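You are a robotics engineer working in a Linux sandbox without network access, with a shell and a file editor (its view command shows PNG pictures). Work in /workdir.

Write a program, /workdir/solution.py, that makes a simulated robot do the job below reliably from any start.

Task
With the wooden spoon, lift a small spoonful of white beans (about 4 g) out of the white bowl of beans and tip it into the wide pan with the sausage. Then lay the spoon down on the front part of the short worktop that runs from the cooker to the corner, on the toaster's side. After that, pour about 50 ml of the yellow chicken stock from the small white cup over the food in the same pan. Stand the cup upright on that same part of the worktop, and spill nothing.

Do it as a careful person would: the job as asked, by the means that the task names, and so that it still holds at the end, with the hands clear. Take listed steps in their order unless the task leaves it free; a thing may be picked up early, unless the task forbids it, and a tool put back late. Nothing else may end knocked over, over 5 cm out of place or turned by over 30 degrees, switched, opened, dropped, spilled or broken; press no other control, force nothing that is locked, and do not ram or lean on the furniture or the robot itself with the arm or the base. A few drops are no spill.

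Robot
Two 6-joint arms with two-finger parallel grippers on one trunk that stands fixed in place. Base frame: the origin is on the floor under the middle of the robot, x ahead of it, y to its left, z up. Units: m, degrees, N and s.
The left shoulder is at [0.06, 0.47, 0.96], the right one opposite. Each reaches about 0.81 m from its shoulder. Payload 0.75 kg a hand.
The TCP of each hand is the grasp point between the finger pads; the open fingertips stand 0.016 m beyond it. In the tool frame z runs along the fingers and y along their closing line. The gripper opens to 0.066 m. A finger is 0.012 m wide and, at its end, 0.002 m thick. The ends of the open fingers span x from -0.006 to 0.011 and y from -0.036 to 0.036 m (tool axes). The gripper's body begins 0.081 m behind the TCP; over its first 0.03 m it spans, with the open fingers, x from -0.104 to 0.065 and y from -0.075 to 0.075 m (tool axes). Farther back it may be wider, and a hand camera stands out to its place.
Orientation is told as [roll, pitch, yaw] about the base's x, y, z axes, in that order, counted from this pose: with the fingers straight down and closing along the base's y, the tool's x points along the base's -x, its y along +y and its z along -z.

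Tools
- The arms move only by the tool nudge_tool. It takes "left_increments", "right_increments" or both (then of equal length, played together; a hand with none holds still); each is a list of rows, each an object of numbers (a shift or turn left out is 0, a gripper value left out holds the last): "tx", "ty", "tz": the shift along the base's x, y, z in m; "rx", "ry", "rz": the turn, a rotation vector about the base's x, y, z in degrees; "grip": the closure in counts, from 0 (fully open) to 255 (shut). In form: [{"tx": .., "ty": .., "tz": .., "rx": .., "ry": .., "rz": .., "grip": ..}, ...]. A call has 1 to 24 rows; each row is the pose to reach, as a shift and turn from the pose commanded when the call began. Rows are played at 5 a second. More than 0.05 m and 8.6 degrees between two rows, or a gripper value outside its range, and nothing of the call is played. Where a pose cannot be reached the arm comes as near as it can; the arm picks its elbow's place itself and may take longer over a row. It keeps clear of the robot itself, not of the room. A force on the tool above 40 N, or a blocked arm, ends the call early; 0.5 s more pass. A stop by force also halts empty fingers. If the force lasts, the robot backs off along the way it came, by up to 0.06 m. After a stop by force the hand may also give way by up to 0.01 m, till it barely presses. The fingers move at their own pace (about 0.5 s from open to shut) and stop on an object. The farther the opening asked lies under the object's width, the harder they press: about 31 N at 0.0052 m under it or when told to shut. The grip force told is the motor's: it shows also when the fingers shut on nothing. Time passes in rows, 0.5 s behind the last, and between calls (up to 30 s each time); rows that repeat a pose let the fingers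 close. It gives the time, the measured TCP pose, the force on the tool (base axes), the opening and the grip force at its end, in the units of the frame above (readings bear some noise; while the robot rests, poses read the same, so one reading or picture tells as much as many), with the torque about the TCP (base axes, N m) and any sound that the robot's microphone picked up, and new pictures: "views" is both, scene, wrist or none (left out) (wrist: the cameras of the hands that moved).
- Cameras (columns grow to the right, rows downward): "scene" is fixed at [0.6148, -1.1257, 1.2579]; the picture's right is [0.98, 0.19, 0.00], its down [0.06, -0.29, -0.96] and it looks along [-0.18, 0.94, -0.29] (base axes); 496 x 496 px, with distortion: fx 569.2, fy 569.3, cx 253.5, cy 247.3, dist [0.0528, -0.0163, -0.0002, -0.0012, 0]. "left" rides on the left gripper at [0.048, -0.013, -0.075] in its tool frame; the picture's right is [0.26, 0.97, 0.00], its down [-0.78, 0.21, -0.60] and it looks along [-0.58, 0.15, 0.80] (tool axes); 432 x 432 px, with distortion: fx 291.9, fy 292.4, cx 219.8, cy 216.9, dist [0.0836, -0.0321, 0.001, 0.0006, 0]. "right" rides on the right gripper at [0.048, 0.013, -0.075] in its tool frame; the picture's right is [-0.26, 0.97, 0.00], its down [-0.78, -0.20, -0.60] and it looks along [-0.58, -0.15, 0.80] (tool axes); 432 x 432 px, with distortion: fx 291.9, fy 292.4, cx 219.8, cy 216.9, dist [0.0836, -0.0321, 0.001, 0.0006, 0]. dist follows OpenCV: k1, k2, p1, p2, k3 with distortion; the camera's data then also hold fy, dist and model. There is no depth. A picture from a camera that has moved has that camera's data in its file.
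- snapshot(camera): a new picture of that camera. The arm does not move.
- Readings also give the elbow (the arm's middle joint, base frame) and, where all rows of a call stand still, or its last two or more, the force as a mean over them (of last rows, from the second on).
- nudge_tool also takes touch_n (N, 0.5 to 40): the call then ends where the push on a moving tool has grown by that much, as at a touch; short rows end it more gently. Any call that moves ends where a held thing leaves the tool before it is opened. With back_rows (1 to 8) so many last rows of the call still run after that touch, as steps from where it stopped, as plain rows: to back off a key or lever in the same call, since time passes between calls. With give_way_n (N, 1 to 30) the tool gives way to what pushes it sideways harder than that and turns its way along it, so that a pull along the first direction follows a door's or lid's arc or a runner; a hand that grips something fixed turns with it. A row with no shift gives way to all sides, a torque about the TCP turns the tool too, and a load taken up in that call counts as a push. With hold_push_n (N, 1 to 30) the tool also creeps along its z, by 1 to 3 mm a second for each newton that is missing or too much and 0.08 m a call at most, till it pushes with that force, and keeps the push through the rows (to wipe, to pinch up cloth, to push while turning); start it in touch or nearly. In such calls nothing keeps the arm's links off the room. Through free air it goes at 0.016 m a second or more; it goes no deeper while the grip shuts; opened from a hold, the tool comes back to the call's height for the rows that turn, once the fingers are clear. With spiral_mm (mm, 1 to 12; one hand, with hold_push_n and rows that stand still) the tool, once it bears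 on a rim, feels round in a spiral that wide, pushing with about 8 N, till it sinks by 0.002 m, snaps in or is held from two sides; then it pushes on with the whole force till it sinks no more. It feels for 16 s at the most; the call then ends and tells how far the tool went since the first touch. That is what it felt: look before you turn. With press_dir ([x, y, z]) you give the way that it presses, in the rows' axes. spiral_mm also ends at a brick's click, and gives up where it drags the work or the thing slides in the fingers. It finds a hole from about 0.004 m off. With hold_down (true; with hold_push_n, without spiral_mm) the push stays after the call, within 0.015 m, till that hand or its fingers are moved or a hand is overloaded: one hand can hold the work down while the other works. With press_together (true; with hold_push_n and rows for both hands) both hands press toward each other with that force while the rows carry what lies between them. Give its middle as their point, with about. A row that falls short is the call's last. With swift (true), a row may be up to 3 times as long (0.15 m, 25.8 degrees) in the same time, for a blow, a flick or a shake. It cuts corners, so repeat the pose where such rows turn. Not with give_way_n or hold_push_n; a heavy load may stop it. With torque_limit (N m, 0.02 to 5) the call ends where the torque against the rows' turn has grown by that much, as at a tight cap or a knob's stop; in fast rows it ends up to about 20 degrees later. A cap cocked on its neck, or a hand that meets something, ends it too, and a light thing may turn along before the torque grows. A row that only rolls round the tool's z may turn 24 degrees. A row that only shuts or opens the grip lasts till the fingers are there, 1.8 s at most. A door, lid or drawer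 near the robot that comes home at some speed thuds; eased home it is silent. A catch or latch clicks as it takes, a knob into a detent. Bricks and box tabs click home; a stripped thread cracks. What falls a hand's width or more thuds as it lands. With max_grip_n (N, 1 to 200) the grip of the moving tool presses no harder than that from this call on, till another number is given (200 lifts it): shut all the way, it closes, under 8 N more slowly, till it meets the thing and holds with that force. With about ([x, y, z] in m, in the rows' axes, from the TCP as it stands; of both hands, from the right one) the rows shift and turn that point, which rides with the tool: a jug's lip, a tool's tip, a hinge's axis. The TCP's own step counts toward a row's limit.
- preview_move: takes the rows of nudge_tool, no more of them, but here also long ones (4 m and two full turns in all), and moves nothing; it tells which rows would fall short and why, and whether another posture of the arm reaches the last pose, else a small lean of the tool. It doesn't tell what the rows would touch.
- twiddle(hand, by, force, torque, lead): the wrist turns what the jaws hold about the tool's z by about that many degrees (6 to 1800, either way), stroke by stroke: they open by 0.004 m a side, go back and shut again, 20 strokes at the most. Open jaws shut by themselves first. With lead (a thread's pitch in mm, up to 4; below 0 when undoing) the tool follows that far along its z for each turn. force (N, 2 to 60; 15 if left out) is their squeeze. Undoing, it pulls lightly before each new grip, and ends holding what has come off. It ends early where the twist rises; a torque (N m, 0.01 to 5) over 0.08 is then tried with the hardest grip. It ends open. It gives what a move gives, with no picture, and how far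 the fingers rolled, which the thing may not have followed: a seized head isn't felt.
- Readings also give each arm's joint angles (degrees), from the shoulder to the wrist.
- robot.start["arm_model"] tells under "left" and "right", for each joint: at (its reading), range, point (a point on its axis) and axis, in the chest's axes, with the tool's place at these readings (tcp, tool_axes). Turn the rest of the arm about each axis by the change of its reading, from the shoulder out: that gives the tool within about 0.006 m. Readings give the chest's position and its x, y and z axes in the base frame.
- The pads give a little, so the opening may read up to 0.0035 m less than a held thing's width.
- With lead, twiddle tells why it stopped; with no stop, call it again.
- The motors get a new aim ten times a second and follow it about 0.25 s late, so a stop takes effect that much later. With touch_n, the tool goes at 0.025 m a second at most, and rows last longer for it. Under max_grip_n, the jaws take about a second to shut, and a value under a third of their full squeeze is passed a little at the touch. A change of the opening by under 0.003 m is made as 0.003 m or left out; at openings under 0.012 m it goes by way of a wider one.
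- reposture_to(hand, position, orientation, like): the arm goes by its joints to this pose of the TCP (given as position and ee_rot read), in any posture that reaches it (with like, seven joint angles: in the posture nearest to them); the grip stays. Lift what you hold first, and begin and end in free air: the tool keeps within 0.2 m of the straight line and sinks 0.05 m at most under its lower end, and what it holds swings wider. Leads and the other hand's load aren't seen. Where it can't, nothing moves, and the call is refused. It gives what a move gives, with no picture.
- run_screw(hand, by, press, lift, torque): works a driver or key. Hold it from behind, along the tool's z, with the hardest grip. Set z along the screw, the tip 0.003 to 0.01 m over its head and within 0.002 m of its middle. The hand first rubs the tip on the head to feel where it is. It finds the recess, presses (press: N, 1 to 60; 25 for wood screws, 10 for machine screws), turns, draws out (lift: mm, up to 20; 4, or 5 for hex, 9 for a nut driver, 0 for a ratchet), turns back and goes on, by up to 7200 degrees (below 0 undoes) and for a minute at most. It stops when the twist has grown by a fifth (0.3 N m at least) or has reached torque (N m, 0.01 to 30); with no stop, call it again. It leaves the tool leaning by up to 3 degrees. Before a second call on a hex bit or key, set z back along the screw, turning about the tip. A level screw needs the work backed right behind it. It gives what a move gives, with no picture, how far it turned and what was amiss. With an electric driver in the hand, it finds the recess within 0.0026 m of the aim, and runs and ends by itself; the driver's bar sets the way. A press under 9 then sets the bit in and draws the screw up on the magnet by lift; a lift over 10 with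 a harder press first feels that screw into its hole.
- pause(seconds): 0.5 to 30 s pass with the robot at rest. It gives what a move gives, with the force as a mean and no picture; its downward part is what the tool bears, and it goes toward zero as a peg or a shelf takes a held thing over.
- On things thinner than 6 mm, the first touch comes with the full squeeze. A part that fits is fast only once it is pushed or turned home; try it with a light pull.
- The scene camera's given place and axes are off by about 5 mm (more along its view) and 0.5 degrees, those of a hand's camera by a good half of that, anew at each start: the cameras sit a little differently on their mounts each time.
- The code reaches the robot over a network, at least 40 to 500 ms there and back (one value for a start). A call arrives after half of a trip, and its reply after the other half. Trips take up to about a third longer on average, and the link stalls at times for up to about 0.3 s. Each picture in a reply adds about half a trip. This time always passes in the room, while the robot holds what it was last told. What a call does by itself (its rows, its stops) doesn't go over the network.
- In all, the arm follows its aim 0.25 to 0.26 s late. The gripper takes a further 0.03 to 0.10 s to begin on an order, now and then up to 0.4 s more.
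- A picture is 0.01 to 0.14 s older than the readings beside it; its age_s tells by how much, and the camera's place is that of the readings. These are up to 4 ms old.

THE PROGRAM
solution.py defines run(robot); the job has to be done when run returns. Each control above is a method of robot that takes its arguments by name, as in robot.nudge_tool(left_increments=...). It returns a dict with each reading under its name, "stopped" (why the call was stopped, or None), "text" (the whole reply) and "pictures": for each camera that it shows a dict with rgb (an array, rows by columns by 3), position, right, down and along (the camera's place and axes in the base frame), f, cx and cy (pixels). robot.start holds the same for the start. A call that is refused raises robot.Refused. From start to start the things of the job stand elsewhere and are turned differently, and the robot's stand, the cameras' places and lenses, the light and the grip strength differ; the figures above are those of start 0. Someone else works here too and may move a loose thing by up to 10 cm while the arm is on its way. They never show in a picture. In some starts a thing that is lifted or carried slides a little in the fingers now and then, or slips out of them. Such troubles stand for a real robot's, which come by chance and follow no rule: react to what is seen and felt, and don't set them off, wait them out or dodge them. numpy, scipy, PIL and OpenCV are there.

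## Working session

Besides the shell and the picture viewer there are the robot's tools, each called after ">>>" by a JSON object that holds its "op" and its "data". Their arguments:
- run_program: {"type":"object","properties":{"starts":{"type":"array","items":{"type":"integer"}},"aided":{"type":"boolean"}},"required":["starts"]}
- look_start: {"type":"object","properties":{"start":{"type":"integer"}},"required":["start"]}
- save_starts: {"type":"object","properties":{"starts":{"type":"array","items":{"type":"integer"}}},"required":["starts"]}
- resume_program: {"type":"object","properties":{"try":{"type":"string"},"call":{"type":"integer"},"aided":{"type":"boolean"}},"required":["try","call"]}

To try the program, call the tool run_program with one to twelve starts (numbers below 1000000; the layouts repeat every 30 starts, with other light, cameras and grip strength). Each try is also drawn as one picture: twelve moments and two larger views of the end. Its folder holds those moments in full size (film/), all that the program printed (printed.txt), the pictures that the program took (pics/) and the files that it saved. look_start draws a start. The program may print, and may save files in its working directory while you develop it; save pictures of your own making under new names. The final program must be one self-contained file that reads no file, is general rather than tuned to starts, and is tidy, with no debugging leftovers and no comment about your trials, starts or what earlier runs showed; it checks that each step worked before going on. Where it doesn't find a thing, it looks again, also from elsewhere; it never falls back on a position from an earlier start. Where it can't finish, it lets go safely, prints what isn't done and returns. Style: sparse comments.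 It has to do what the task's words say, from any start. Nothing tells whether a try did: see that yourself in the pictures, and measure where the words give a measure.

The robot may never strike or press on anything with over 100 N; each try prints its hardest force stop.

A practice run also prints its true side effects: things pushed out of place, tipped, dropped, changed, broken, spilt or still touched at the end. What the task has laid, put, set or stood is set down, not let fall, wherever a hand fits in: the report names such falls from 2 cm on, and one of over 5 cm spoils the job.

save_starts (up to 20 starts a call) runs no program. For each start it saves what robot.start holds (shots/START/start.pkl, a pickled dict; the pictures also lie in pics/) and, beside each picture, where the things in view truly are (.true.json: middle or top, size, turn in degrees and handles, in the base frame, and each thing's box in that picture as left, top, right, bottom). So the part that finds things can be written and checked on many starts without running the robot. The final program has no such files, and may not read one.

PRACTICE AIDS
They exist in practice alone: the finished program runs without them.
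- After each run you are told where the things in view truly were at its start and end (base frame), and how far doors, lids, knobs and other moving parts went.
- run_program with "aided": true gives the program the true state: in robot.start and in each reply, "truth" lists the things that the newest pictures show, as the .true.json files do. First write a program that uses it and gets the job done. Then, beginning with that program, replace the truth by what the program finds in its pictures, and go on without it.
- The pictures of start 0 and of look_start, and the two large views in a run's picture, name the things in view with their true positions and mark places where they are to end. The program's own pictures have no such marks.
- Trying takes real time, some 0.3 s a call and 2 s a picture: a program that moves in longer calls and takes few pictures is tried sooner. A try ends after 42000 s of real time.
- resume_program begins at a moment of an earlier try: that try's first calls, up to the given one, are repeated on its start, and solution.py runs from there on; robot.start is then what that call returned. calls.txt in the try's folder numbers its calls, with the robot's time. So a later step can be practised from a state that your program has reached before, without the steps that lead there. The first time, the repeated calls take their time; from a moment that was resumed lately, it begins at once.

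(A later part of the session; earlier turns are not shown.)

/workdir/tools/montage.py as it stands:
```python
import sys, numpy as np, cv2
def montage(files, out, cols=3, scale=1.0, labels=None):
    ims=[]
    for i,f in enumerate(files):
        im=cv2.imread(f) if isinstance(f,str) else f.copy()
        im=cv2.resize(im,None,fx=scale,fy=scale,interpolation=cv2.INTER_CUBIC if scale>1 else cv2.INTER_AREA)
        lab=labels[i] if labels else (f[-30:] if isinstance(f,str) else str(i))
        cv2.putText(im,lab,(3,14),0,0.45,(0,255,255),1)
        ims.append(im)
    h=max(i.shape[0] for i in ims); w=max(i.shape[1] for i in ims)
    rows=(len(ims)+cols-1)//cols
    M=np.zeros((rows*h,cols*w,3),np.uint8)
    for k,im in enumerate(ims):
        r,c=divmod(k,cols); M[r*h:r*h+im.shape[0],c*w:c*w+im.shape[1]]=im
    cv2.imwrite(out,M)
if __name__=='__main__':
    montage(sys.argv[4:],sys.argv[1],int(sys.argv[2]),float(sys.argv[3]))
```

```bash
cd /workdir; python3 - <<'E'
import json,pickle
def things(s):
    T={}
    for c in ('scene','left','right'):
        for x in json.load(open(f'shots/{s}/pics/000_{c}.true.json'))['things']: T.setdefault(x['name'],x)
    return T
seen=set()
for s in range(40):
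    T=things(s)
    d=pickle.load(open(f'shots/{s}/start.pkl','rb'))
    print(s,[ x.get('size') for n,x in T.items() if n in('wooden spoon','bean bowl','small white cup','saute pan')], d['right_position'],d['pictures']['scene']['position'], d['pictures']['right']['f'],d['pictures']['right']['rgb'].shape)
    for n in T:
        if n not in seen: seen.add(n); print('   NEW',T[n])
E
python3 tools/montage.py view/a.png 4 0.8 $(for s in 15 17 19 20 21 22 24 25 26 27 28 29; do echo shots/$s/pics/000_scene.png; done)
python3 tools/montage.py view/b.png 4 0.9 $(for s in 15 17 19 20 21 22 24 25 26 27 28 29; do echo shots/$s/pics/000_right.png; done)
```

```text
0 [[0.326, 0.052, 0.014], [0.148, 0.144, 0.073], [0.62, 0.317, 0.098], [0.05, 0.049, 0.072]] [0.2848, -0.3072, 1.193] [ 0.6148 -1.1257  1.2579] 291.9 (432, 432, 3)
   NEW {'name': 'wooden spoon', 'centre': [0.402, -0.352, 0.92], 'size': [0.326, 0.052, 0.014], 'yaw': 93.0, 'tilt': 0, 'foot_top_z': [0.913, 0.928], 'handles': [[0.406, -0.43, 0.92]], 'box': [185, 266, 248, 359]}
   NEW {'name': 'bean bowl', 'centre': [0.532, -0.484, 0.95], 'size': [0.148, 0.144, 0.073], 'yaw': 83.0, 'tilt': 0, 'foot_top_z': [0.914, 0.987], 'box': [230, 281, 354, 371]}
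   NEW {'name': 'saute pan', 'centre': [0.455, 0.054, 0.967], 'size': [0.62, 0.317, 0.098], 'yaw': -154.0, 'tilt': 0, 'foot_top_z': [0.918, 1.016], 'handles': [[0.271, -0.036, 1.006]], 'box': [141, 187, 429, 253]}
   NEW {'name': 'short worktop', 'top': [0.52, -0.39, 0.914], 'size': [0.48, 0.3], 'yaw': -90.0}
   NEW {'name': 'small white cup', 'centre': [0.509, -0.331, 0.95], 'size': [0.05, 0.049, 0.072], 'yaw': -128.0, 'tilt': 0, 'foot_top_z': [0.914, 0.986], 'box': [274, 257, 307, 283]}
   NEW {'name': 'phone', 'centre': [0.425, 0.695, 0.918], 'size': [0.066, 0.136, 0.008], 'yaw': -72.0, 'tilt': 0, 'foot_top_z': [0.914, 0.922], 'box': [286, 179, 331, 185]}
1 [[0.326, 0.052, 0.014], [0.148, 0.144, 0.073], [0.62, 0.317, 0.098], [0.05, 0.049, 0.072]] [0.3114, -0.2803, 1.1919] [0.4471 1.2283 1.6579] 291.9 (432, 432, 3)
   NEW {'name': 'hob light button', 'centre': [0.549, 0.525, 1.49], 'handles': [[0.547, 0.525, 1.49]], 'moves': 'slides', 'axis': [1.0, 0.0, 0.0], 'now': -0.0, 'shut_open': [0.0, 0.002], 'box': [94, 113, 99, 131]}
   NEW {'name': 'toaster cancel button', 'centre': [0.595, -0.468, 0.952], 'handles': [[0.594, -0.468, 0.952]], 'moves': 'slides', 'axis': [0.99, -0.14, 0.0], 'now': -0.0, 'shut_open': [0.0, 0.002]}
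   NEW {'name': 'salt pig', 'centre': [0.651, -0.249, 0.973], 'size': [0.102, 0.108, 0.119], 'yaw': -108.0, 'tilt': 0, 'foot_top_z': [0.914, 1.033], 'box': [94, 233, 139, 289]}
   NEW {'name': 'saucepan', 'centre': [0.626, 0.52, 0.992], 'size': [0.475, 0.217, 0.148], 'yaw': 142.0, 'tilt': 0, 'foot_top_z': [0.918, 1.066], 'handles': [[0.501, 0.618, 1.056]], 'box': [-4, 388, 196, 504]}
   NEW {'name': 'toaster browning dial', 'centre': [0.583, -0.527, 0.952], 'handles': [[0.583, -0.527, 0.952]], 'moves': 'turns', 'axis': [0.99, -0.14, 0.0], 'pivot': [0.589, -0.528, 0.952], 'now': 100.0, 'shut_open': [0.0, 250.0], 'box': [148, 217, 153, 226]}
2 [[0.326, 0.052, 0.014], [0.148, 0.144, 0.073], [0.62, 0.317, 0.098], [0.05, 0.049, 0.072]] [0.295, -0.2972, 1.1923] [ 0.1108 -1.0332  1.468 ] 291.9 (432, 432, 3)
3 [[0.326, 0.052, 0.014], [0.148, 0.144, 0.073], [0.62, 0.317, 0.098], [0.05, 0.049, 0.072]] [0.273, -0.3171, 1.1931] [-0.0336 -1.0381  1.2966] 291.9 (432, 432, 3)
4 [[0.326, 0.052, 0.014], [0.148, 0.144, 0.073], [0.62, 0.317, 0.098], [0.05, 0.049, 0.072]] [0.2675, -0.3218, 1.1933] [-0.1765 -1.0925  1.2472] 291.9 (432, 432, 3)
5 [[0.326, 0.052, 0.014], [0.148, 0.144, 0.073], [0.62, 0.317, 0.098], [0.05, 0.049, 0.072]] [0.3138, -0.3139, 1.192] [-0.5892 -0.3611  1.4467] 291.9 (432, 432, 3)
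   NEW {'name': 'cube salt shaker', 'centre': [0.676, -0.333, 0.933], 'size': [0.036, 0.036, 0.038], 'yaw': -86.0, 'tilt': 0, 'foot_top_z': [0.914, 0.952], 'box': [346, 254, 357, 269]}
6 [[0.326, 0.052, 0.014], [0.148, 0.144, 0.073], [0.62, 0.317, 0.098], [0.05, 0.049, 0.072]] [0.2946, -0.2976, 1.2143] [-0.4701 -0.3769  1.4065] 291.9 (432, 432, 3)
7 [[0.326, 0.052, 0.014], [0.148, 0.144, 0.073], [0.62, 0.317, 0.098], [0.05, 0.049, 0.072]] [0.3069, -0.2856, 1.1918] [ 0.5392 -1.0963  1.3595] 291.9 (432, 432, 3)
8 [[0.326, 0.052, 0.014], [0.148, 0.144, 0.073], [0.62, 0.317, 0.098], [0.05, 0.049, 0.072]] [0.2647, -0.3246, 1.1938] [ 0.4236 -1.1869  1.2955] 291.9 (432, 432, 3)
9 [[0.326, 0.052, 0.014], [0.148, 0.144, 0.073], [0.62, 0.317, 0.098], [0.05, 0.049, 0.072]] [0.3049, -0.4002, 1.1926] [ 0.3103 -1.0845  1.4652] 291.9 (432, 432, 3)
   NEW {'name': 'toaster lever', 'centre': [0.696, -0.512, 1.04], 'handles': [[0.578, -0.496, 1.077]], 'moves': 'slides', 'axis': [0.0, 0.0, -1.0], 'now': -0.0, 'shut_open': [0.0, 0.076], 'box': [382, 251, 408, 269]}
10 [[0.326, 0.052, 0.014], [0.148, 0.144, 0.073], [0.62, 0.317, 0.098], [0.05, 0.049, 0.072]] [0.2858, -0.3066, 1.1933] [ 0.5638 -1.1512  1.2354] 291.9 (432, 432, 3)
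11 [[0.326, 0.052, 0.014], [0.148, 0.144, 0.073], [0.62, 0.317, 0.098], [0.05, 0.049, 0.072]] [0.31, -0.2814, 1.1933] [ 0.2454 -1.1073  1.4182] 291.9 (432, 432, 3)
12 [[0.326, 0.052, 0.014], [0.148, 0.144, 0.073], [0.62, 0.317, 0.098], [0.05, 0.049, 0.072]] [0.3091, -0.2817, 1.1925] [ 0.3408 -1.1237  1.2928] 291.9 (432, 432, 3)
13 [[0.326, 0.052, 0.014], [0.148, 0.144, 0.073], [0.62, 0.317, 0.098], [0.05, 0.049, 0.072]] [0.2669, -0.3223, 1.1925] [ 0.5259 -1.1168  1.2829] 291.9 (432, 432, 3)
14 [[0.326, 0.052, 0.014], [0.148, 0.144, 0.073], [0.62, 0.317, 0.098], [0.05, 0.049, 0.072]] [0.2708, -0.3197, 1.1922] [-0.1985 -0.9821  1.3338] 291.9 (432, 432, 3)
15 [[0.326, 0.052, 0.014], [0.148, 0.144, 0.073], [0.62, 0.317, 0.098], [0.05, 0.049, 0.072]] [0.2796, -0.3121, 1.1929] [ 0.4619 -1.0901  1.3237] 291.9 (432, 432, 3)
16 [[0.326, 0.052, 0.014], [0.148, 0.144, 0.073], [0.62, 0.317, 0.098], [0.05, 0.049, 0.072]] [0.2877, -0.3044, 1.2141] [-0.1176 -0.9718  1.3433] 291.9 (432, 432, 3)
17 [[0.326, 0.052, 0.014], [0.148, 0.144, 0.073], [0.62, 0.317, 0.098], [0.05, 0.049, 0.072]] [0.2899, -0.358, 1.1941] [ 0.4303 -1.0814  1.3429] 291.9 (432, 432, 3)
18 [[0.326, 0.052, 0.014], [0.148, 0.144, 0.073], [0.62, 0.317, 0.098], [0.05, 0.049, 0.072]] [0.2945, -0.2981, 1.1928] [-0.6054 -0.3873  1.3267] 291.9 (432, 432, 3)
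19 [[0.326, 0.052, 0.014], [0.148, 0.144, 0.073], [0.62, 0.317, 0.098], [0.05, 0.049, 0.072]] [0.29, -0.3024, 1.194] [-0.1817 -1.3585  1.2803] 291.9 (432, 432, 3)
20 [[0.326, 0.052, 0.014], [0.148, 0.144, 0.073], [0.62, 0.317, 0.098], [0.05, 0.049, 0.072]] [0.2876, -0.369, 1.1935] [-0.0576 -0.9389  1.2308] 291.9 (432, 432, 3)
21 [[0.326, 0.052, 0.014], [0.148, 0.144, 0.073], [0.62, 0.317, 0.098], [0.05, 0.049, 0.072]] [0.2512, -0.3354, 1.1943] [ 0.3303 -1.0883  1.3404] 291.9 (432, 432, 3)
22 [[0.326, 0.052, 0.014], [0.148, 0.144, 0.073], [0.62, 0.317, 0.098], [0.05, 0.049, 0.072]] [0.3094, -0.2814, 1.1932] [ 0.6232 -1.0813  1.4363] 291.9 (432, 432, 3)
23 [[0.326, 0.052, 0.014], [0.148, 0.144, 0.073], [0.62, 0.317, 0.098], [0.05, 0.049, 0.072]] [0.2915, -0.3008, 1.1919] [ 0.1777 -1.1014  1.3082] 291.9 (432, 432, 3)
24 [[0.326, 0.052, 0.014], [0.148, 0.144, 0.073], [0.62, 0.317, 0.098], [0.05, 0.049, 0.072]] [0.3088, -0.2829, 1.1928] [-0.7881 -0.567   1.4599] 291.9 (432, 432, 3)
25 [[0.326, 0.052, 0.014], [0.148, 0.144, 0.073], [0.62, 0.317, 0.098], [0.05, 0.049, 0.072]] [0.2892, -0.3028, 1.1925] [0.478  0.96   1.3082] 291.9 (432, 432, 3)
26 [[0.326, 0.052, 0.014], [0.148, 0.144, 0.073], [0.62, 0.317, 0.098], [0.05, 0.049, 0.072]] [0.2643, -0.3683, 1.194] [ 0.3604 -1.1185  1.3839] 291.9 (432, 432, 3)
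27 [[0.326, 0.052, 0.014], [0.148, 0.144, 0.073], [0.62, 0.317, 0.098], [0.05, 0.049, 0.072]] [0.264, -0.3254, 1.1926] [ 0.38   -1.0628  1.5313] 291.9 (432, 432, 3)
28 [[0.326, 0.052, 0.014], [0.148, 0.144, 0.073], [0.62, 0.317, 0.098], [0.05, 0.049, 0.072]] [0.2509, -0.3345, 1.1937] [-1.356  -0.802   1.4864] 291.9 (432, 432, 3)
29 [[0.326, 0.052, 0.014], [0.148, 0.144, 0.073], [0.62, 0.317, 0.098], [0.05, 0.049, 0.072]] [0.2761, -0.2222, 1.1935] [-0.1384 -0.9872  1.3393] 291.9 (432, 432, 3)
30 [[0.326, 0.052, 0.014], [0.148, 0.144, 0.073], [0.62, 0.317, 0.098], [0.05, 0.049, 0.072]] [0.3051, -0.2872, 1.1927] [ 0.461  -1.0938  1.4504] 291.9 (432, 432, 3)
31 [[0.326, 0.052, 0.014], [0.148, 0.144, 0.073], [0.62, 0.317, 0.098], [0.05, 0.049, 0.072]] [0.2958, -0.2966, 1.1922] [ 0.351  -1.0898  1.4645] 291.9 (432, 432, 3)
32 [[0.326, 0.052, 0.014], [0.148, 0.144, 0.073], [0.62, 0.317, 0.098], [0.05, 0.049, 0.072]] [0.2501, -0.3354, 1.1929] [ 0.2167 -1.0855  1.3886] 291.9 (432, 432, 3)
33 [[0.326, 0.052, 0.014], [0.148, 0.144, 0.073], [0.62, 0.317, 0.098], [0.05, 0.049, 0.072]] [0.2676, -0.2322, 1.1925] [ 0.4731 -1.073   1.4554] 291.9 (432, 432, 3)
34 [[0.326, 0.052, 0.014], [0.148, 0.144, 0.073], [0.62, 0.317, 0.098], [0.05, 0.049, 0.072]] [0.2521, -0.3657, 1.1937] [ 0.506  -1.4856  1.5323] 291.9 (432, 432, 3)
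35 [[0.326, 0.052, 0.014], [0.148, 0.144, 0.073], [0.62, 0.317, 0.098], [0.05, 0.049, 0.072]] [0.3005, -0.2911, 1.1925] [ 0.182  -1.0733  1.4469] 291.9 (432, 432, 3)
36 [[0.326, 0.052, 0.014], [0.148, 0.144, 0.073], [0.62, 0.317, 0.098], [0.05, 0.049, 0.072]] [0.2682, -0.3216, 1.1938] [ 0.2787 -1.0471  1.4033] 291.9 (432, 432, 3)
37 [[0.326, 0.052, 0.014], [0.148, 0.144, 0.073], [0.62, 0.317, 0.098], [0.05, 0.049, 0.072]] [0.2612, -0.3275, 1.1924] [0.5426 0.9463 1.3173] 291.9 (432, 432, 3)
38 [[0.326, 0.052, 0.014], [0.148, 0.144, 0.073], [0.62, 0.317, 0.098], [0.05, 0.049, 0.072]] [0.3007, -0.2916, 1.1936] [ 0.3947 -1.5289  1.3765] 291.9 (432, 432, 3)
39 [[0.326, 0.052, 0.014], [0.148, 0.144, 0.073], [0.62, 0.317, 0.098], [0.05, 0.049, 0.072]] [0.2954, -0.2969, 1.1924] [ 0.09   -1.0198  1.5215] 291.9 (432, 432, 3)
```

View /workdir/view/a.png

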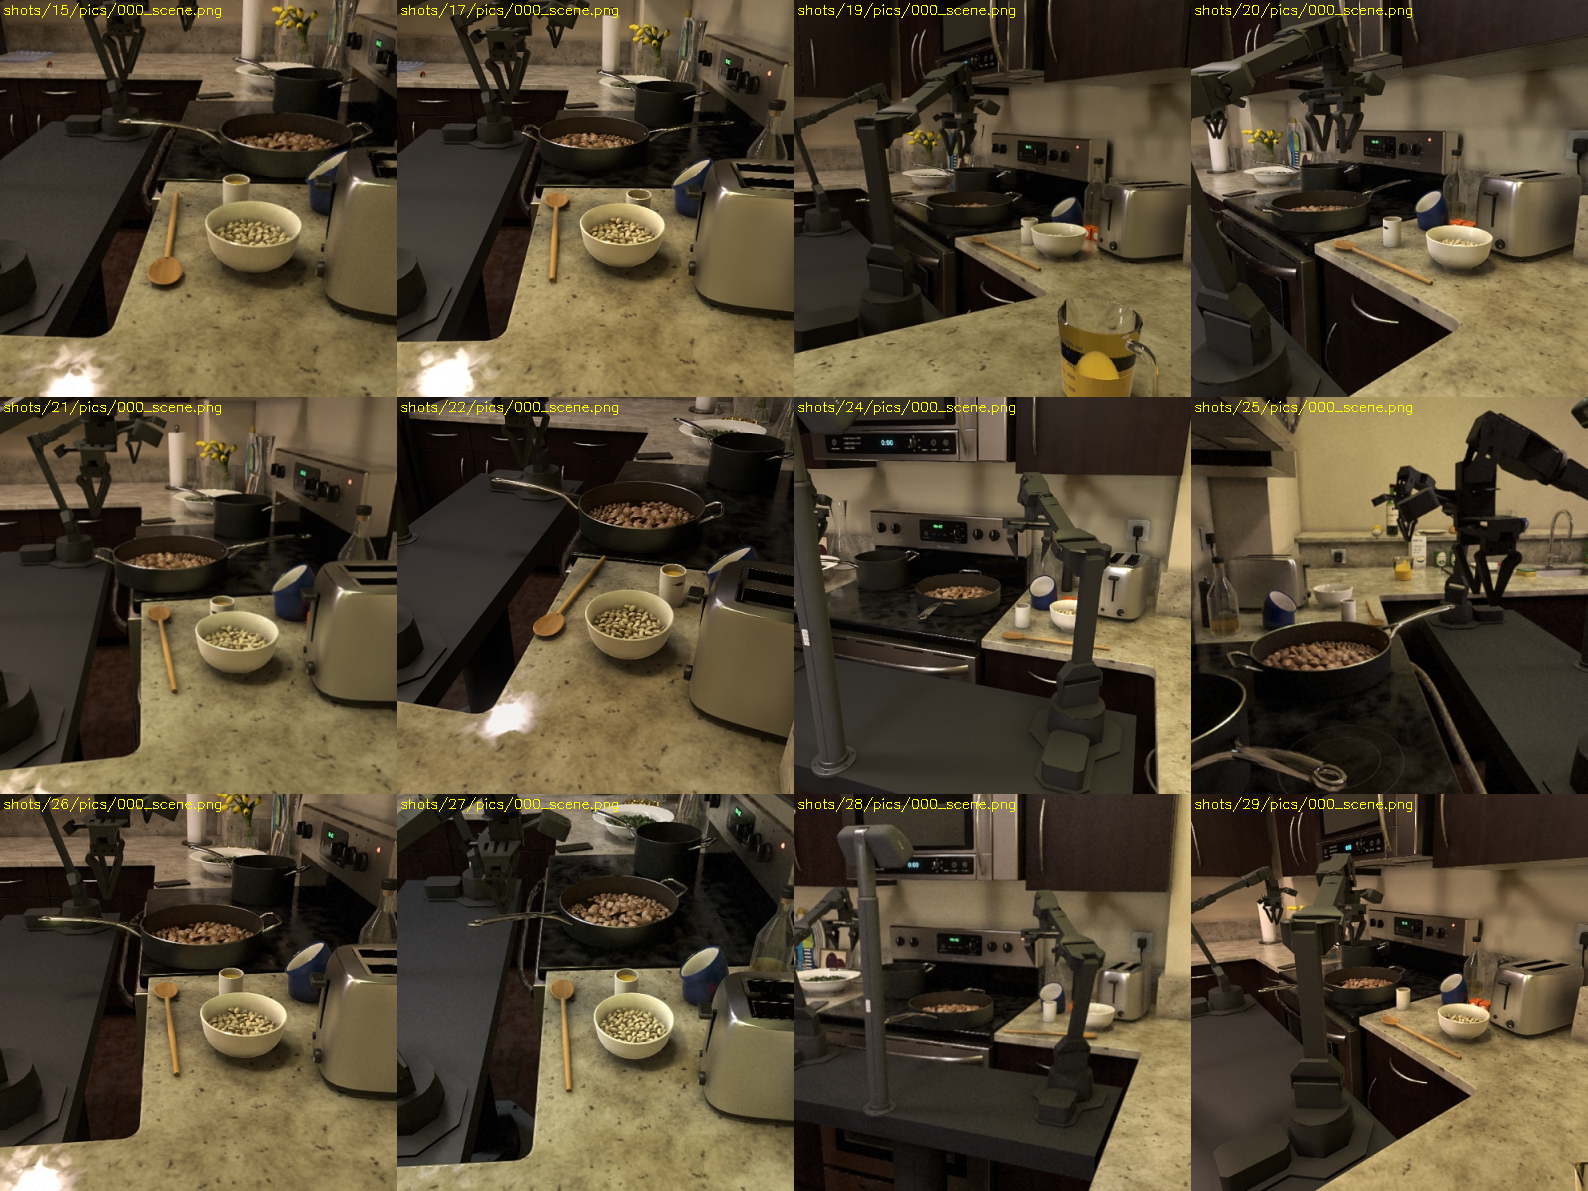

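View /workdir/view/b.png

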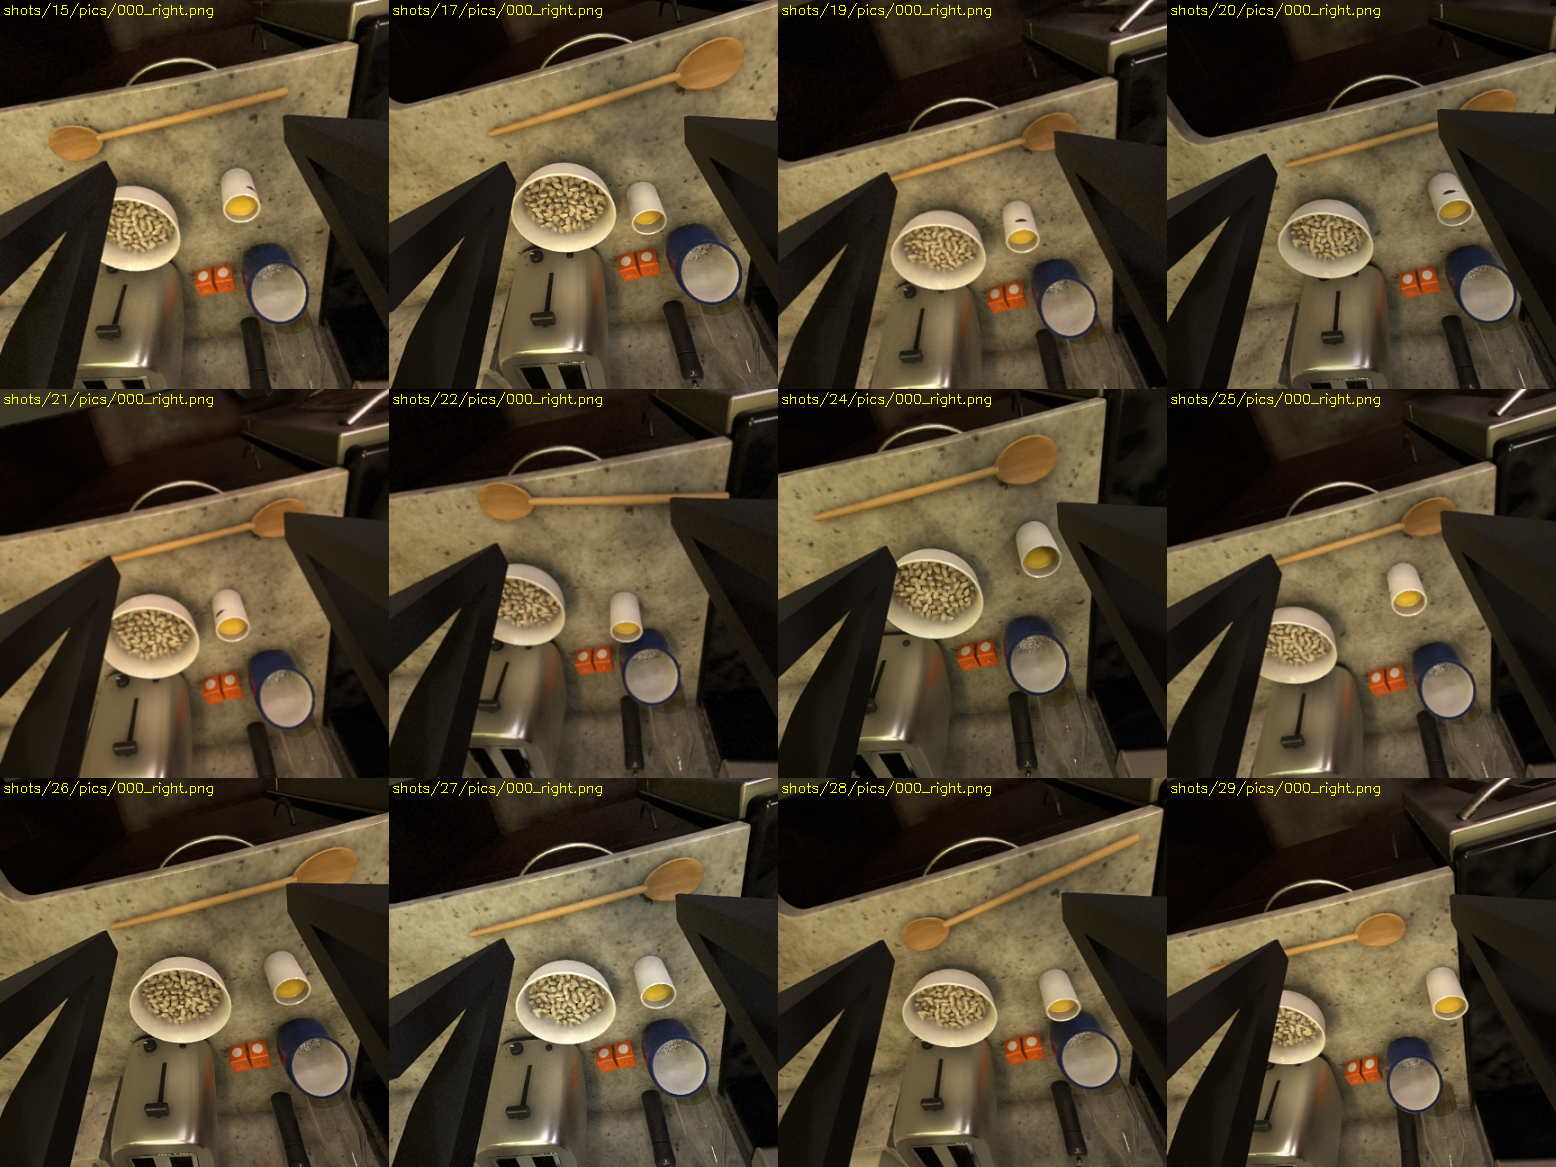

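```bash
cd /workdir; mkdir -p dev; cat > dev/base0.py <<'E'
import numpy as np, cv2, pickle, time, os
from scipy.spatial.transform import Rotation as Rot, Slerp
R0 = np.diag([-1.0, 1.0, -1.0])
def rot(axis, deg):
    a = np.asarray(axis, float)
    return Rot.from_rotvec(np.radians(deg) * a / np.linalg.norm(a)).as_matrix()
X, Y, Z = np.eye(3)
def rpy(e):
    return Rot.from_euler('xyz', e, degrees=True).as_matrix() @ R0
def ori(heading, lean, roll=0):
    return rot(Z, heading) @ rot(X, roll) @ rot(Y, -lean) @ R0
LOG = []
class Arm:
    def __init__(s, robot):
        s.robot = robot; s.r = robot.start; LOG.append(('start', dict(robot.start)))
        s.cp, s.cR = s.p.copy(), s.R.copy()
    @property
    def p(s): return np.array(s.r['right_position'])
    @property
    def R(s): return rpy(s.r['right_ee_rot'])
    def play(s, poses, views=None, tag='', **kw):
        for i in range(0, len(poses), 24):
            part = poses[i:i + 24]; rows = []
            for p, R, g in part:
                d = p - s.cp; w = np.degrees(Rot.from_matrix(R @ s.cR.T).as_rotvec())
                row = dict(zip(('tx', 'ty', 'tz', 'rx', 'ry', 'rz'), map(float, (*d, *w))))
                if g is not None: row['grip'] = g
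                rows.append(row)
            k = dict(kw)
            if views and i + 24 >= len(poses): k['views'] = views
            s.r = s.robot.nudge_tool(right_increments=rows, **k)
            s.cp, s.cR = part[-1][0].copy(), part[-1][1].copy()
            LOG.append((tag, dict(s.r, cp=s.cp.copy(), cR=s.cR.copy())))
            if s.r['stopped']:
                print('STOPPED', tag, s.r['text']); s.cp, s.cR = s.p.copy(), s.R.copy(); break
        return s.r
    def line(s, p, R, step=0.03, turn=6, g=None, frm=None):
        p0, Ra = frm or (s.cp, s.cR)
        p = np.asarray(p, float); w = Rot.from_matrix(R @ Ra.T).as_rotvec()
        n = int(max(1, np.ceil(np.linalg.norm(p - p0) / step), np.ceil(np.degrees(np.linalg.norm(w)) / turn)))
        return [(p0 + (p - p0) * k / n, Rot.from_rotvec(w * k / n).as_matrix() @ Ra, g) for k in range(1, n + 1)]
    def go(s, p, R=None, step=0.03, turn=6, g=None, hold=1, **kw):
        L = s.line(p, s.cR if R is None else R, step, turn, g)
        r = s.play(L + [L[-1]] * hold, **kw)
        e = s.p - s.cp; w = np.degrees(Rot.from_matrix(s.R @ s.cR.T).as_rotvec())
        print(kw.get('tag', ''), 't', r['clock'], 'p', s.p, 'err', np.round(e * 1000, 1), np.round(w, 1), 'F', r['right_wrist_force'], 'w', r['right_width'], 'q', r['right_joint angles'])
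        return r
def run(robot):
    try: main(robot)
    finally: pickle.dump(LOG, open('log.pkl', 'wb'))
E
cat > dev/e1.py <<'E'
def main(robot):
    a = Arm(robot)
    print(os.getcwd(), os.listdir('.'))
    r = a.go([0.33, -0.38, 1.15], ori(0, 0), views='both', tag='a')
    print(r['text']); print({k: v for k, v in r.items() if k not in ('text', 'pictures')})
    for i, (p, R) in enumerate([([0.40, -0.38, 1.15], ori(0, -20)), ([0.35, -0.38, 1.08], ori(0, 0)), ([0.35, -0.50, 1.12], ori(90, 0)),
                 ([0.35, -0.48, 1.0], ori(90, 30)), ([0.35, -0.48, 1.15], ori(90, 30)), ([0.35, -0.30, 1.15], ori(30, 0)), ([0.35, -0.25, 1.15], ori(-85, 0)), ([0.35, -0.25, 1.02], ori(-85, 30)),
                 ([0.35, -0.25, 1.15], ori(-85, 0)), ([0.35, -0.25, 1.15], ori(20, 0)), ([0.38, -0.12, 1.2], ori(50, 0)), ([0.40, -0.05, 1.15], ori(50, 10)), ([0.45, 0.02, 1.1], ori(50, 30)), ([0.45, 0.02, 1.08], ori(50, 70))]):
        a.go(p, R, views='wrist', tag=f'v{i}')
    print(robot.preview_move(right_increments=[{'tx': 0.2, 'ty': 0.2}]))
    r = robot.snapshot(camera='right'); print(r['text'], r.keys())
    r = robot.pause(seconds=1); print(r['text'], r.keys())
E
cat dev/base0.py dev/e1.py > solution.py
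```

```text
(no output)
```

>>> {"op": "run_program", "data": {"starts": [0], "aided": true}}

```text
start 0: the program ran to its end; ended at 41 s after 18 calls; force stops 0; side effects: none; picture: runs/004_start0/film.png
truly, at the start (base frame, m): wooden spoon middle [0.402, -0.352, 0.92], turned 93.0 degrees; bean bowl middle [0.532, -0.484, 0.95], turned 83.0 degrees; saute pan middle [0.455, 0.054, 0.967], turned -154.0 degrees; short worktop top [0.52, -0.39, 0.914], turned -90.0 degrees; small white cup middle [0.509, -0.331, 0.95], turned -128.0 degrees; phone middle [0.425, 0.695, 0.918], turned -72.0 degrees
truly, at the end (base frame, m): wooden spoon middle [0.402, -0.352, 0.92], turned 93.0 degrees; bean bowl middle [0.532, -0.484, 0.95], turned 83.0 degrees; saute pan middle [0.455, 0.054, 0.967], turned -154.0 degrees; small white cup middle [0.509, -0.331, 0.95], turned -128.0 degrees; phone middle [0.425, 0.695, 0.918], turned -72.0 degrees; salt pig middle [0.701, -0.249, 0.973], turned -108.0 degrees
truly, parts that move: toaster cancel button slides from 0 (shut) to 2 (open) mm: -0 at the start, -0 to -0 on the way, -0 at the end; toaster browning dial turns from 0 (shut) to 250 (open) degrees: 100 at the start, 100 to 100 on the way, 100 at the end; gadget drawer slides from 0 (shut) to 380 (open) mm: 0 at the start, 0 to 0 on the way, 0 at the end; toaster lever slides from 0 (shut) to 76 (open) mm: -0 at the start, -0 to -0 on the way, -0 at the end
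'right hand would fall short: row 1 (row 1: the arm is stretched; short by 0.104 m and 0.0 degrees; no clear posture reaches the last pose from here)', 'right hand would fall short': 'row 1 (row 1: the arm is stretched; short by 0.104 m and 0.0 degrees; no clear posture reaches the last pose from here)', 'truth': [{'name': 'wooden spoon', 'centre': [0.402, -0.352, 0.92], 'size': [0.326, 0.052, 0.014], 'yaw': 93.0, 'tilt': 0, 'foot_top_z': [0.913, 0.928], 'handles': [[0.406, -0.43, 0.92]]}, {'name': 'bean bowl', 'centre': [0.532, -0.484, 0.95], 'size': [0.148, 0.144, 0.073], 'yaw': 83.0, 'tilt': 0, 'foot_top_z': [0.914, 0.987]}, {'name': 'saute pan', 'centre': [0.455, 0.054, 0.967], 'size': [0.62, 0.317, 0.098], 'yaw': -154.0, 'tilt': 0, 'foot_top_z': [0.918, 1.016], 'handles': [[0.271, -0.036, 1.006]]}, {'name': 'small white cup', 'centre': [0.509, -0.331, 0.95], 'size': [0.05, 0.049, 0.072], 'yaw': -128.0, 'tilt': 0, 'foot_top_z': [0.914, 0.986]}, {'name': 'phone', 'centre': [0.425, 0.695, 0.918], 'size': [0.066, 0.136, 0.008], 'yaw': -72.0, 'tilt': 0, 'foot_top_z': [0.914, 0.922]}, {'name': 'salt pig', 'centre': [0.701, -0.249, 0.973], 'size': [0.102, 0.108, 0.119], 'yaw': -108.0, 'tilt': 0, 'foot_top_z': [0.914, 1.033]}], 'pictures': {}}
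taken dict_keys(['stopped', 'text', 'taken', 'truth', 'pictures'])
clock: 40.7
left_position: [0.3008, 0.4698, 1.1897]
left_ee_rot: [0.0, 0.3, 0.1]
left_wrist_force: [-2.3, 0.8, -4.5]
left_mean force: [-2.76, 0.92, -4.76]
left_torque: [-0.04, -0.33, -0.05]
left_width: 0.0659
left_finger_force: 0.0
left_joint angles: [0.1, -17.0, 0.0, 82.3, 0.0, 115.0, 0.1]
left_elbow: [0.0291, 0.4701, 1.264]
right_position: [0.4331, -0.0131, 1.044]
right_ee_rot: [17.4, -64.8, 31.2]
right_wrist_force: [9.7, 15.9, -1.8]
right_mean force: [9.69, 14.96, -1.05]
right_torque: [-0.31, 0.26, -0.12]
right_width: 0.0659
right_finger_force: 0.0
right_joint angles: [51.0, 13.8, 0.0, 98.1, -17.5, 2.2, 25.7]
right_elbow: [0.1409, -0.3698, 1.237]
chest position: [-0.0, 0.0, 0.9601]
chest axes: [[1.0, 0.0, 0.0], [0.0, 1.0, 0.0], [0.0, 0.0, 1.0]] dict_keys(['stopped', 'text', 'clock', 'left_position', 'left_ee_rot', 'left_wrist_force', 'left_mean force', 'left_torque', 'left_width', 'left_finger_force', 'left_joint angles', 'left_elbow', 'right_position', 'right_ee_rot', 'right_wrist_force', 'right_mean force', 'right_torque', 'right_width', 'right_finger_force', 'right_joint angles', 'right_elbow', 'chest position', 'chest axes', 'truth', 'pictures'])
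```

```bash
cd /workdir; ls runs/004_start0 runs/004_start0/*/ | head -80 | tr '\n' ' '; grep -v "^{" runs/004_start0/printed.txt | cut -c1-260 | grep -v "^left\|^chest" | head -50; cat runs/004_start0/calls.txt | cut -c1-200 | head -5
```

```text
runs/004_start0: calls.txt film film.png log.pkl pics printed.txt solution.py  runs/004_start0/film/: 00_0s.png 01_2s.png 02_2s.png 03_9s.png 04_17s.png 05_17s.png 06_22s.png 07_22s.png 08_31s.png 09_36s.png 10_36s.png 11_41s.png  runs/004_start0/pics/: 000_left.json 000_left.png 000_right.json 000_right.png 000_scene.json 000_scene.png 001_right.json 001_right.png 001_scene.json 001_scene.png 002_right.json 002_right.png 003_right.json 003_right.png 004_right.json 004_right.png 006_right.json 006_right.png 007_right.json 007_right.png 008_right.json 008_right.png 010_right.json 010_right.png 012_right.json 012_right.png 013_right.json 013_right.png 014_right.json 014_right.png 016_right.json 016_right.png 017_right.json 017_right.png 018_right.json 018_right.png 020_right.json 020_right.png 022_right.json 022_right.png /workdir/runs/004_start0 ['.link', 'solution.py', 'printed.txt', 'pics']
a t 1.6 p [ 0.3323 -0.3789  1.1481] err [ 2.3  1.1 -1.9] [-0.2  0.9 -0.1] F [12.5, 4.7, 10.5] w 0.0659 q [18.4, -10.9, 0.0, 85.1, 0.1, 106.8, 18.5]
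clock: 1.6
right_position: [0.3323, -0.3789, 1.1481]
right_ee_rot: [-0.2, 0.9, -0.1]
right_wrist_force: [12.5, 4.7, 10.5]
right_torque: [-0.24, 0.34, -0.05]
right_width: 0.0659
right_finger_force: 0.0
right_joint angles: [18.4, -10.9, 0.0, 85.1, 0.1, 106.8, 18.5]
right_elbow: [0.0621, -0.47, 1.2659]
right joints allow a turn about the tool's z of: [150.0, -190.0]
v0 t 3.4 p [ 0.3895 -0.3806  1.1492] err [-10.5  -0.6  -0.8] [ 0.1 -3.  -0.2] F [-16.5, -2.5, -10.6] w 0.0659 q [12.9, 10.6, 0.0, 60.7, 4.8, 125.2, 15.3]
v1 t 5.3 p [ 0.3412 -0.3795  1.075 ] err [-8.8  0.5 -5. ] [ 0.2 -1.8 -0.1] F [12.2, 2.7, 7.1] w 0.0659 q [18.1, -13.2, 0.0, 101.4, -0.4, 90.1, 18.1]
v2 t 9.3 p [ 0.3384 -0.5005  1.1188] err [-11.6  -0.5  -1.2] [3.3 0.9 0. ] F [-9.4, 2.2, -9.7] w 0.0659 q [-8.5, -13.2, 0.0, 93.1, 3.1, 101.5, -97.9]
v3 t 11.3 p [ 0.3383 -0.4822  1.0027] err [-11.7  -2.2   2.7] [3.1 0.5 0.2] F [1.3, -0.3, 5.4] w 0.0659 q [-23.3, -7.4, 0.0, 115.9, 29.8, 87.0, -119.2]
v4 t 13.4 p [ 0.3403 -0.4839  1.1435] err [-9.7 -3.9 -6.5] [ 3.5  1.5 -0.1] F [-3.3, 1.7, -8.0] w 0.0659 q [-23.5, -8.6, 0.0, 90.0, 32.2, 111.3, -104.6]
v5 t 16.8 p [ 0.3387 -0.3015  1.149 ] err [-11.3  -1.5  -1. ] [ 1.9 -2.3  0.3] F [-9.3, -7.5, -10.7] w 0.0659 q [30.9, -6.0, 0.0, 79.7, 0.5, 103.4, 0.6]
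v6 t 21.9 p [ 0.3404 -0.2519  1.1483] err [-9.6 -1.9 -1.7] [-3.6 -0.3  0.2] F [-9.8, -10.4, -12.1] w 0.0659 q [39.6, 3.2, 0.0, 69.1, -3.2, 109.7, 123.3]
v7 t 24.0 p [ 0.3397 -0.2524  1.0218] err [-10.3  -2.4   1.8] [-3.2 -0.5  0.4] F [0.0, -1.2, 3.1] w 0.0659 q [50.5, 13.3, 0.0, 86.1, -23.6, 104.1, 134.2]
v8 t 26.0 p [ 0.3441 -0.2489  1.1378] err [ -5.9   1.1 -12.2] [-4.8  1.2  0.1] F [0.4, 1.1, -7.7] w 0.0659 q [39.5, 4.9, 0.0, 69.0, -3.2, 109.9, 123.4]
v9 t 30.7 p [ 0.3432 -0.2472  1.141 ] err [-6.8  2.8 -9. ] [ 0.1 -1.5 -0.2] F [11.5, 9.9, 9.5] w 0.0659 q [38.7, 1.5, 0.0, 72.5, -0.9, 104.7, 18.5]
v10 t 32.3 p [ 0.3625 -0.1551  1.1837] err [-17.5 -35.1 -16.3] [ 2.5 -1.7 -8.6] F [-13.1, -15.0, -16.1] w 0.0659 q [46.0, 26.6, 0.0, 26.0, 0.4, 124.4, 4.8]
v11 t 34.0 p [ 0.3847 -0.0825  1.1224] err [-15.3 -32.5 -27.6] [ 2.3  0.2 -8. ] F [11.8, 13.1, 10.2] w 0.0659 q [50.0, 27.0, 0.0, 39.8, 0.1, 101.6, 8.1]
v12 t 35.8 p [ 0.4328 -0.015   1.0704] err [-17.2 -35.  -29.6] [ 3.9  2.1 -6.8] F [10.8, 11.9, 7.1] w 0.0659 q [50.8, 26.2, 0.0, 56.7, -0.4, 65.6, 8.8]
v13 t 38.2 p [ 0.4332 -0.013   1.0442] err [-16.8 -33.  -35.8] [ 1.8  8.4 -2.8] F [8.7, 15.4, -0.3] w 0.0659 q [51.0, 13.8, 0.0, 98.1, -16.9, 2.3, 25.4]
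taken dict_keys(['stopped', 'text', 'taken', 'truth', 'pictures'])
clock: 40.7
right_position: [0.4331, -0.0131, 1.044]
right_ee_rot: [17.4, -64.8, 31.2]
right_wrist_force: [9.7, 15.9, -1.8]
right_mean force: [9.69, 14.96, -1.05]
right_torque: [-0.31, 0.26, -0.12]
right_width: 0.0659
right_finger_force: 0.0
right_joint angles: [51.0, 13.8, 0.0, 98.1, -17.5, 2.2, 25.7]
right_elbow: [0.1409, -0.3698, 1.237]
1 1.6 s nudge_tool
2 3.4 s nudge_tool
3 5.3 s nudge_tool
4 9.3 s nudge_tool
5 11.3 s nudge_tool
```

View /workdir/runs/004_start0/film.png

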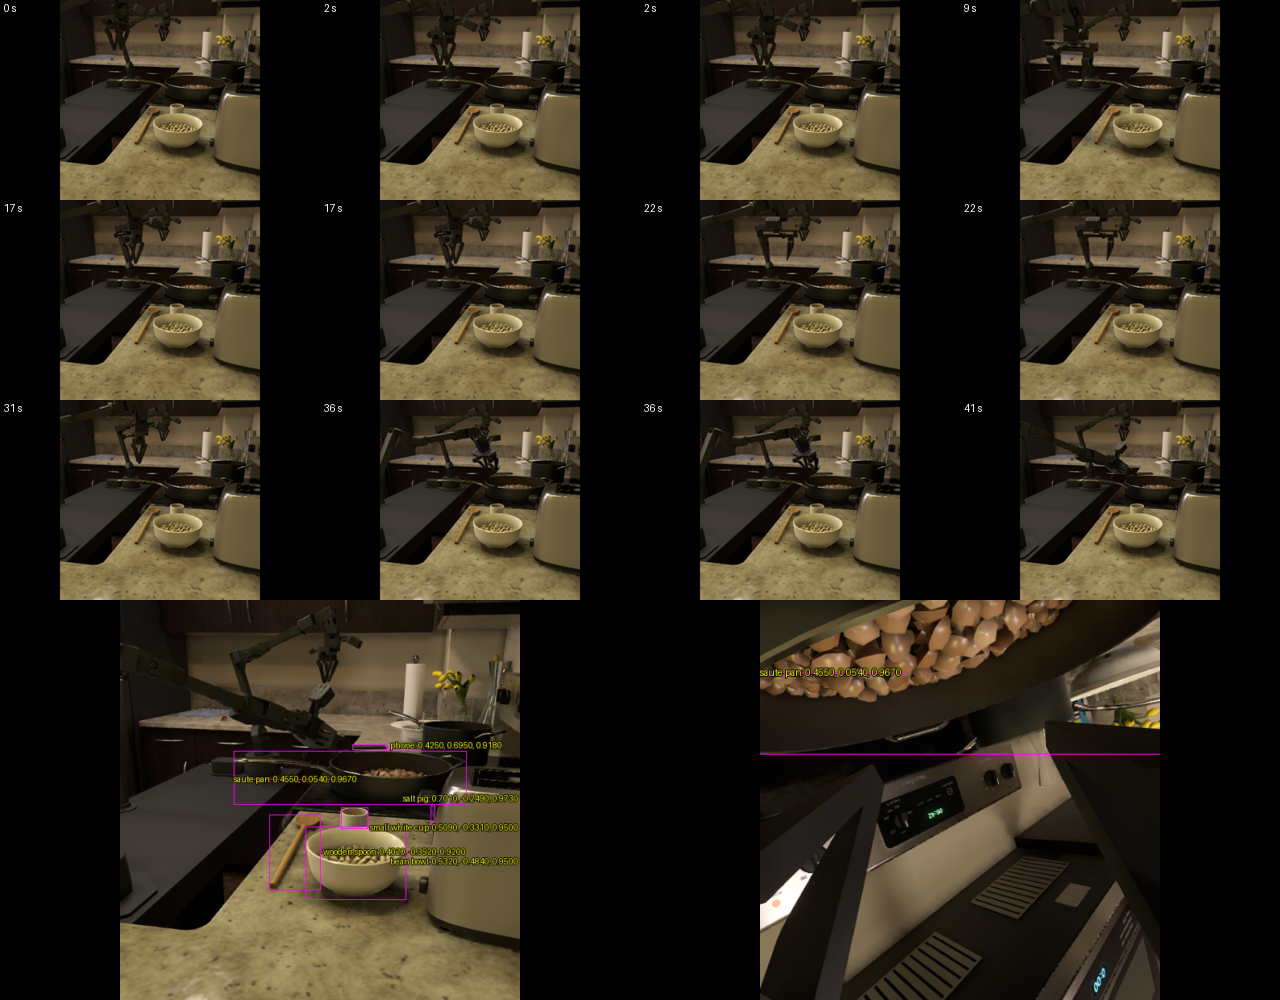

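```bash
cd /workdir; python3 tools/montage.py view/a.png 4 0.9 $(ls runs/004_start0/pics/*right.png | sed -n 2,17p); python3 - <<'E'
import pickle
L=pickle.load(open('runs/004_start0/log.pkl','rb'))
print(L[1][1]['text'][-400:])
print(L[2][1]['text'][-700:])
E
```

```text
: [-0.2, 0.9, -0.1]
right_wrist_force: [12.5, 4.7, 10.5]
right_torque: [-0.24, 0.34, -0.05]
right_width: 0.0659
right_finger_force: 0.0
right_joint angles: [18.4, -10.9, 0.0, 85.1, 0.1, 106.8, 18.5]
right_elbow: [0.0621, -0.47, 1.2659]
right joints allow a turn about the tool's z of: [150.0, -190.0]
chest position: [-0.0, 0.0, 0.9601]
chest axes: [[1.0, 0.0, 0.0], [0.0, 1.0, 0.0], [0.0, 0.0, 1.0]]
t_joint angles: [0.1, -17.0, 0.0, 82.3, 0.0, 115.0, 0.1]
left_elbow: [0.0291, 0.4701, 1.264]
right_position: [0.3895, -0.3806, 1.1492]
right_ee_rot: [0.1, 17.0, -0.2]
right_wrist_force: [-16.5, -2.5, -10.6]
right_torque: [-0.04, -0.41, -0.1]
right_width: 0.0659
right_finger_force: 0.1
right_joint angles: [12.9, 10.6, 0.0, 60.7, 4.8, 125.2, 15.3]
right_elbow: [0.1711, -0.4449, 1.244]
right hand out of reach, approached as far as the arm can: row 4 (row 4: joint 5 at its end (1 is at the shoulder); short by 0.009 m and 3.0 degrees)
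right joints allow a turn about the tool's z of: [160.0, -190.0]
chest position: [-0.0, 0.0, 0.9601]
chest axes: [[1.0, 0.0, 0.0], [0.0, 1.0, 0.0], [0.0, 0.0, 1.0]]
```

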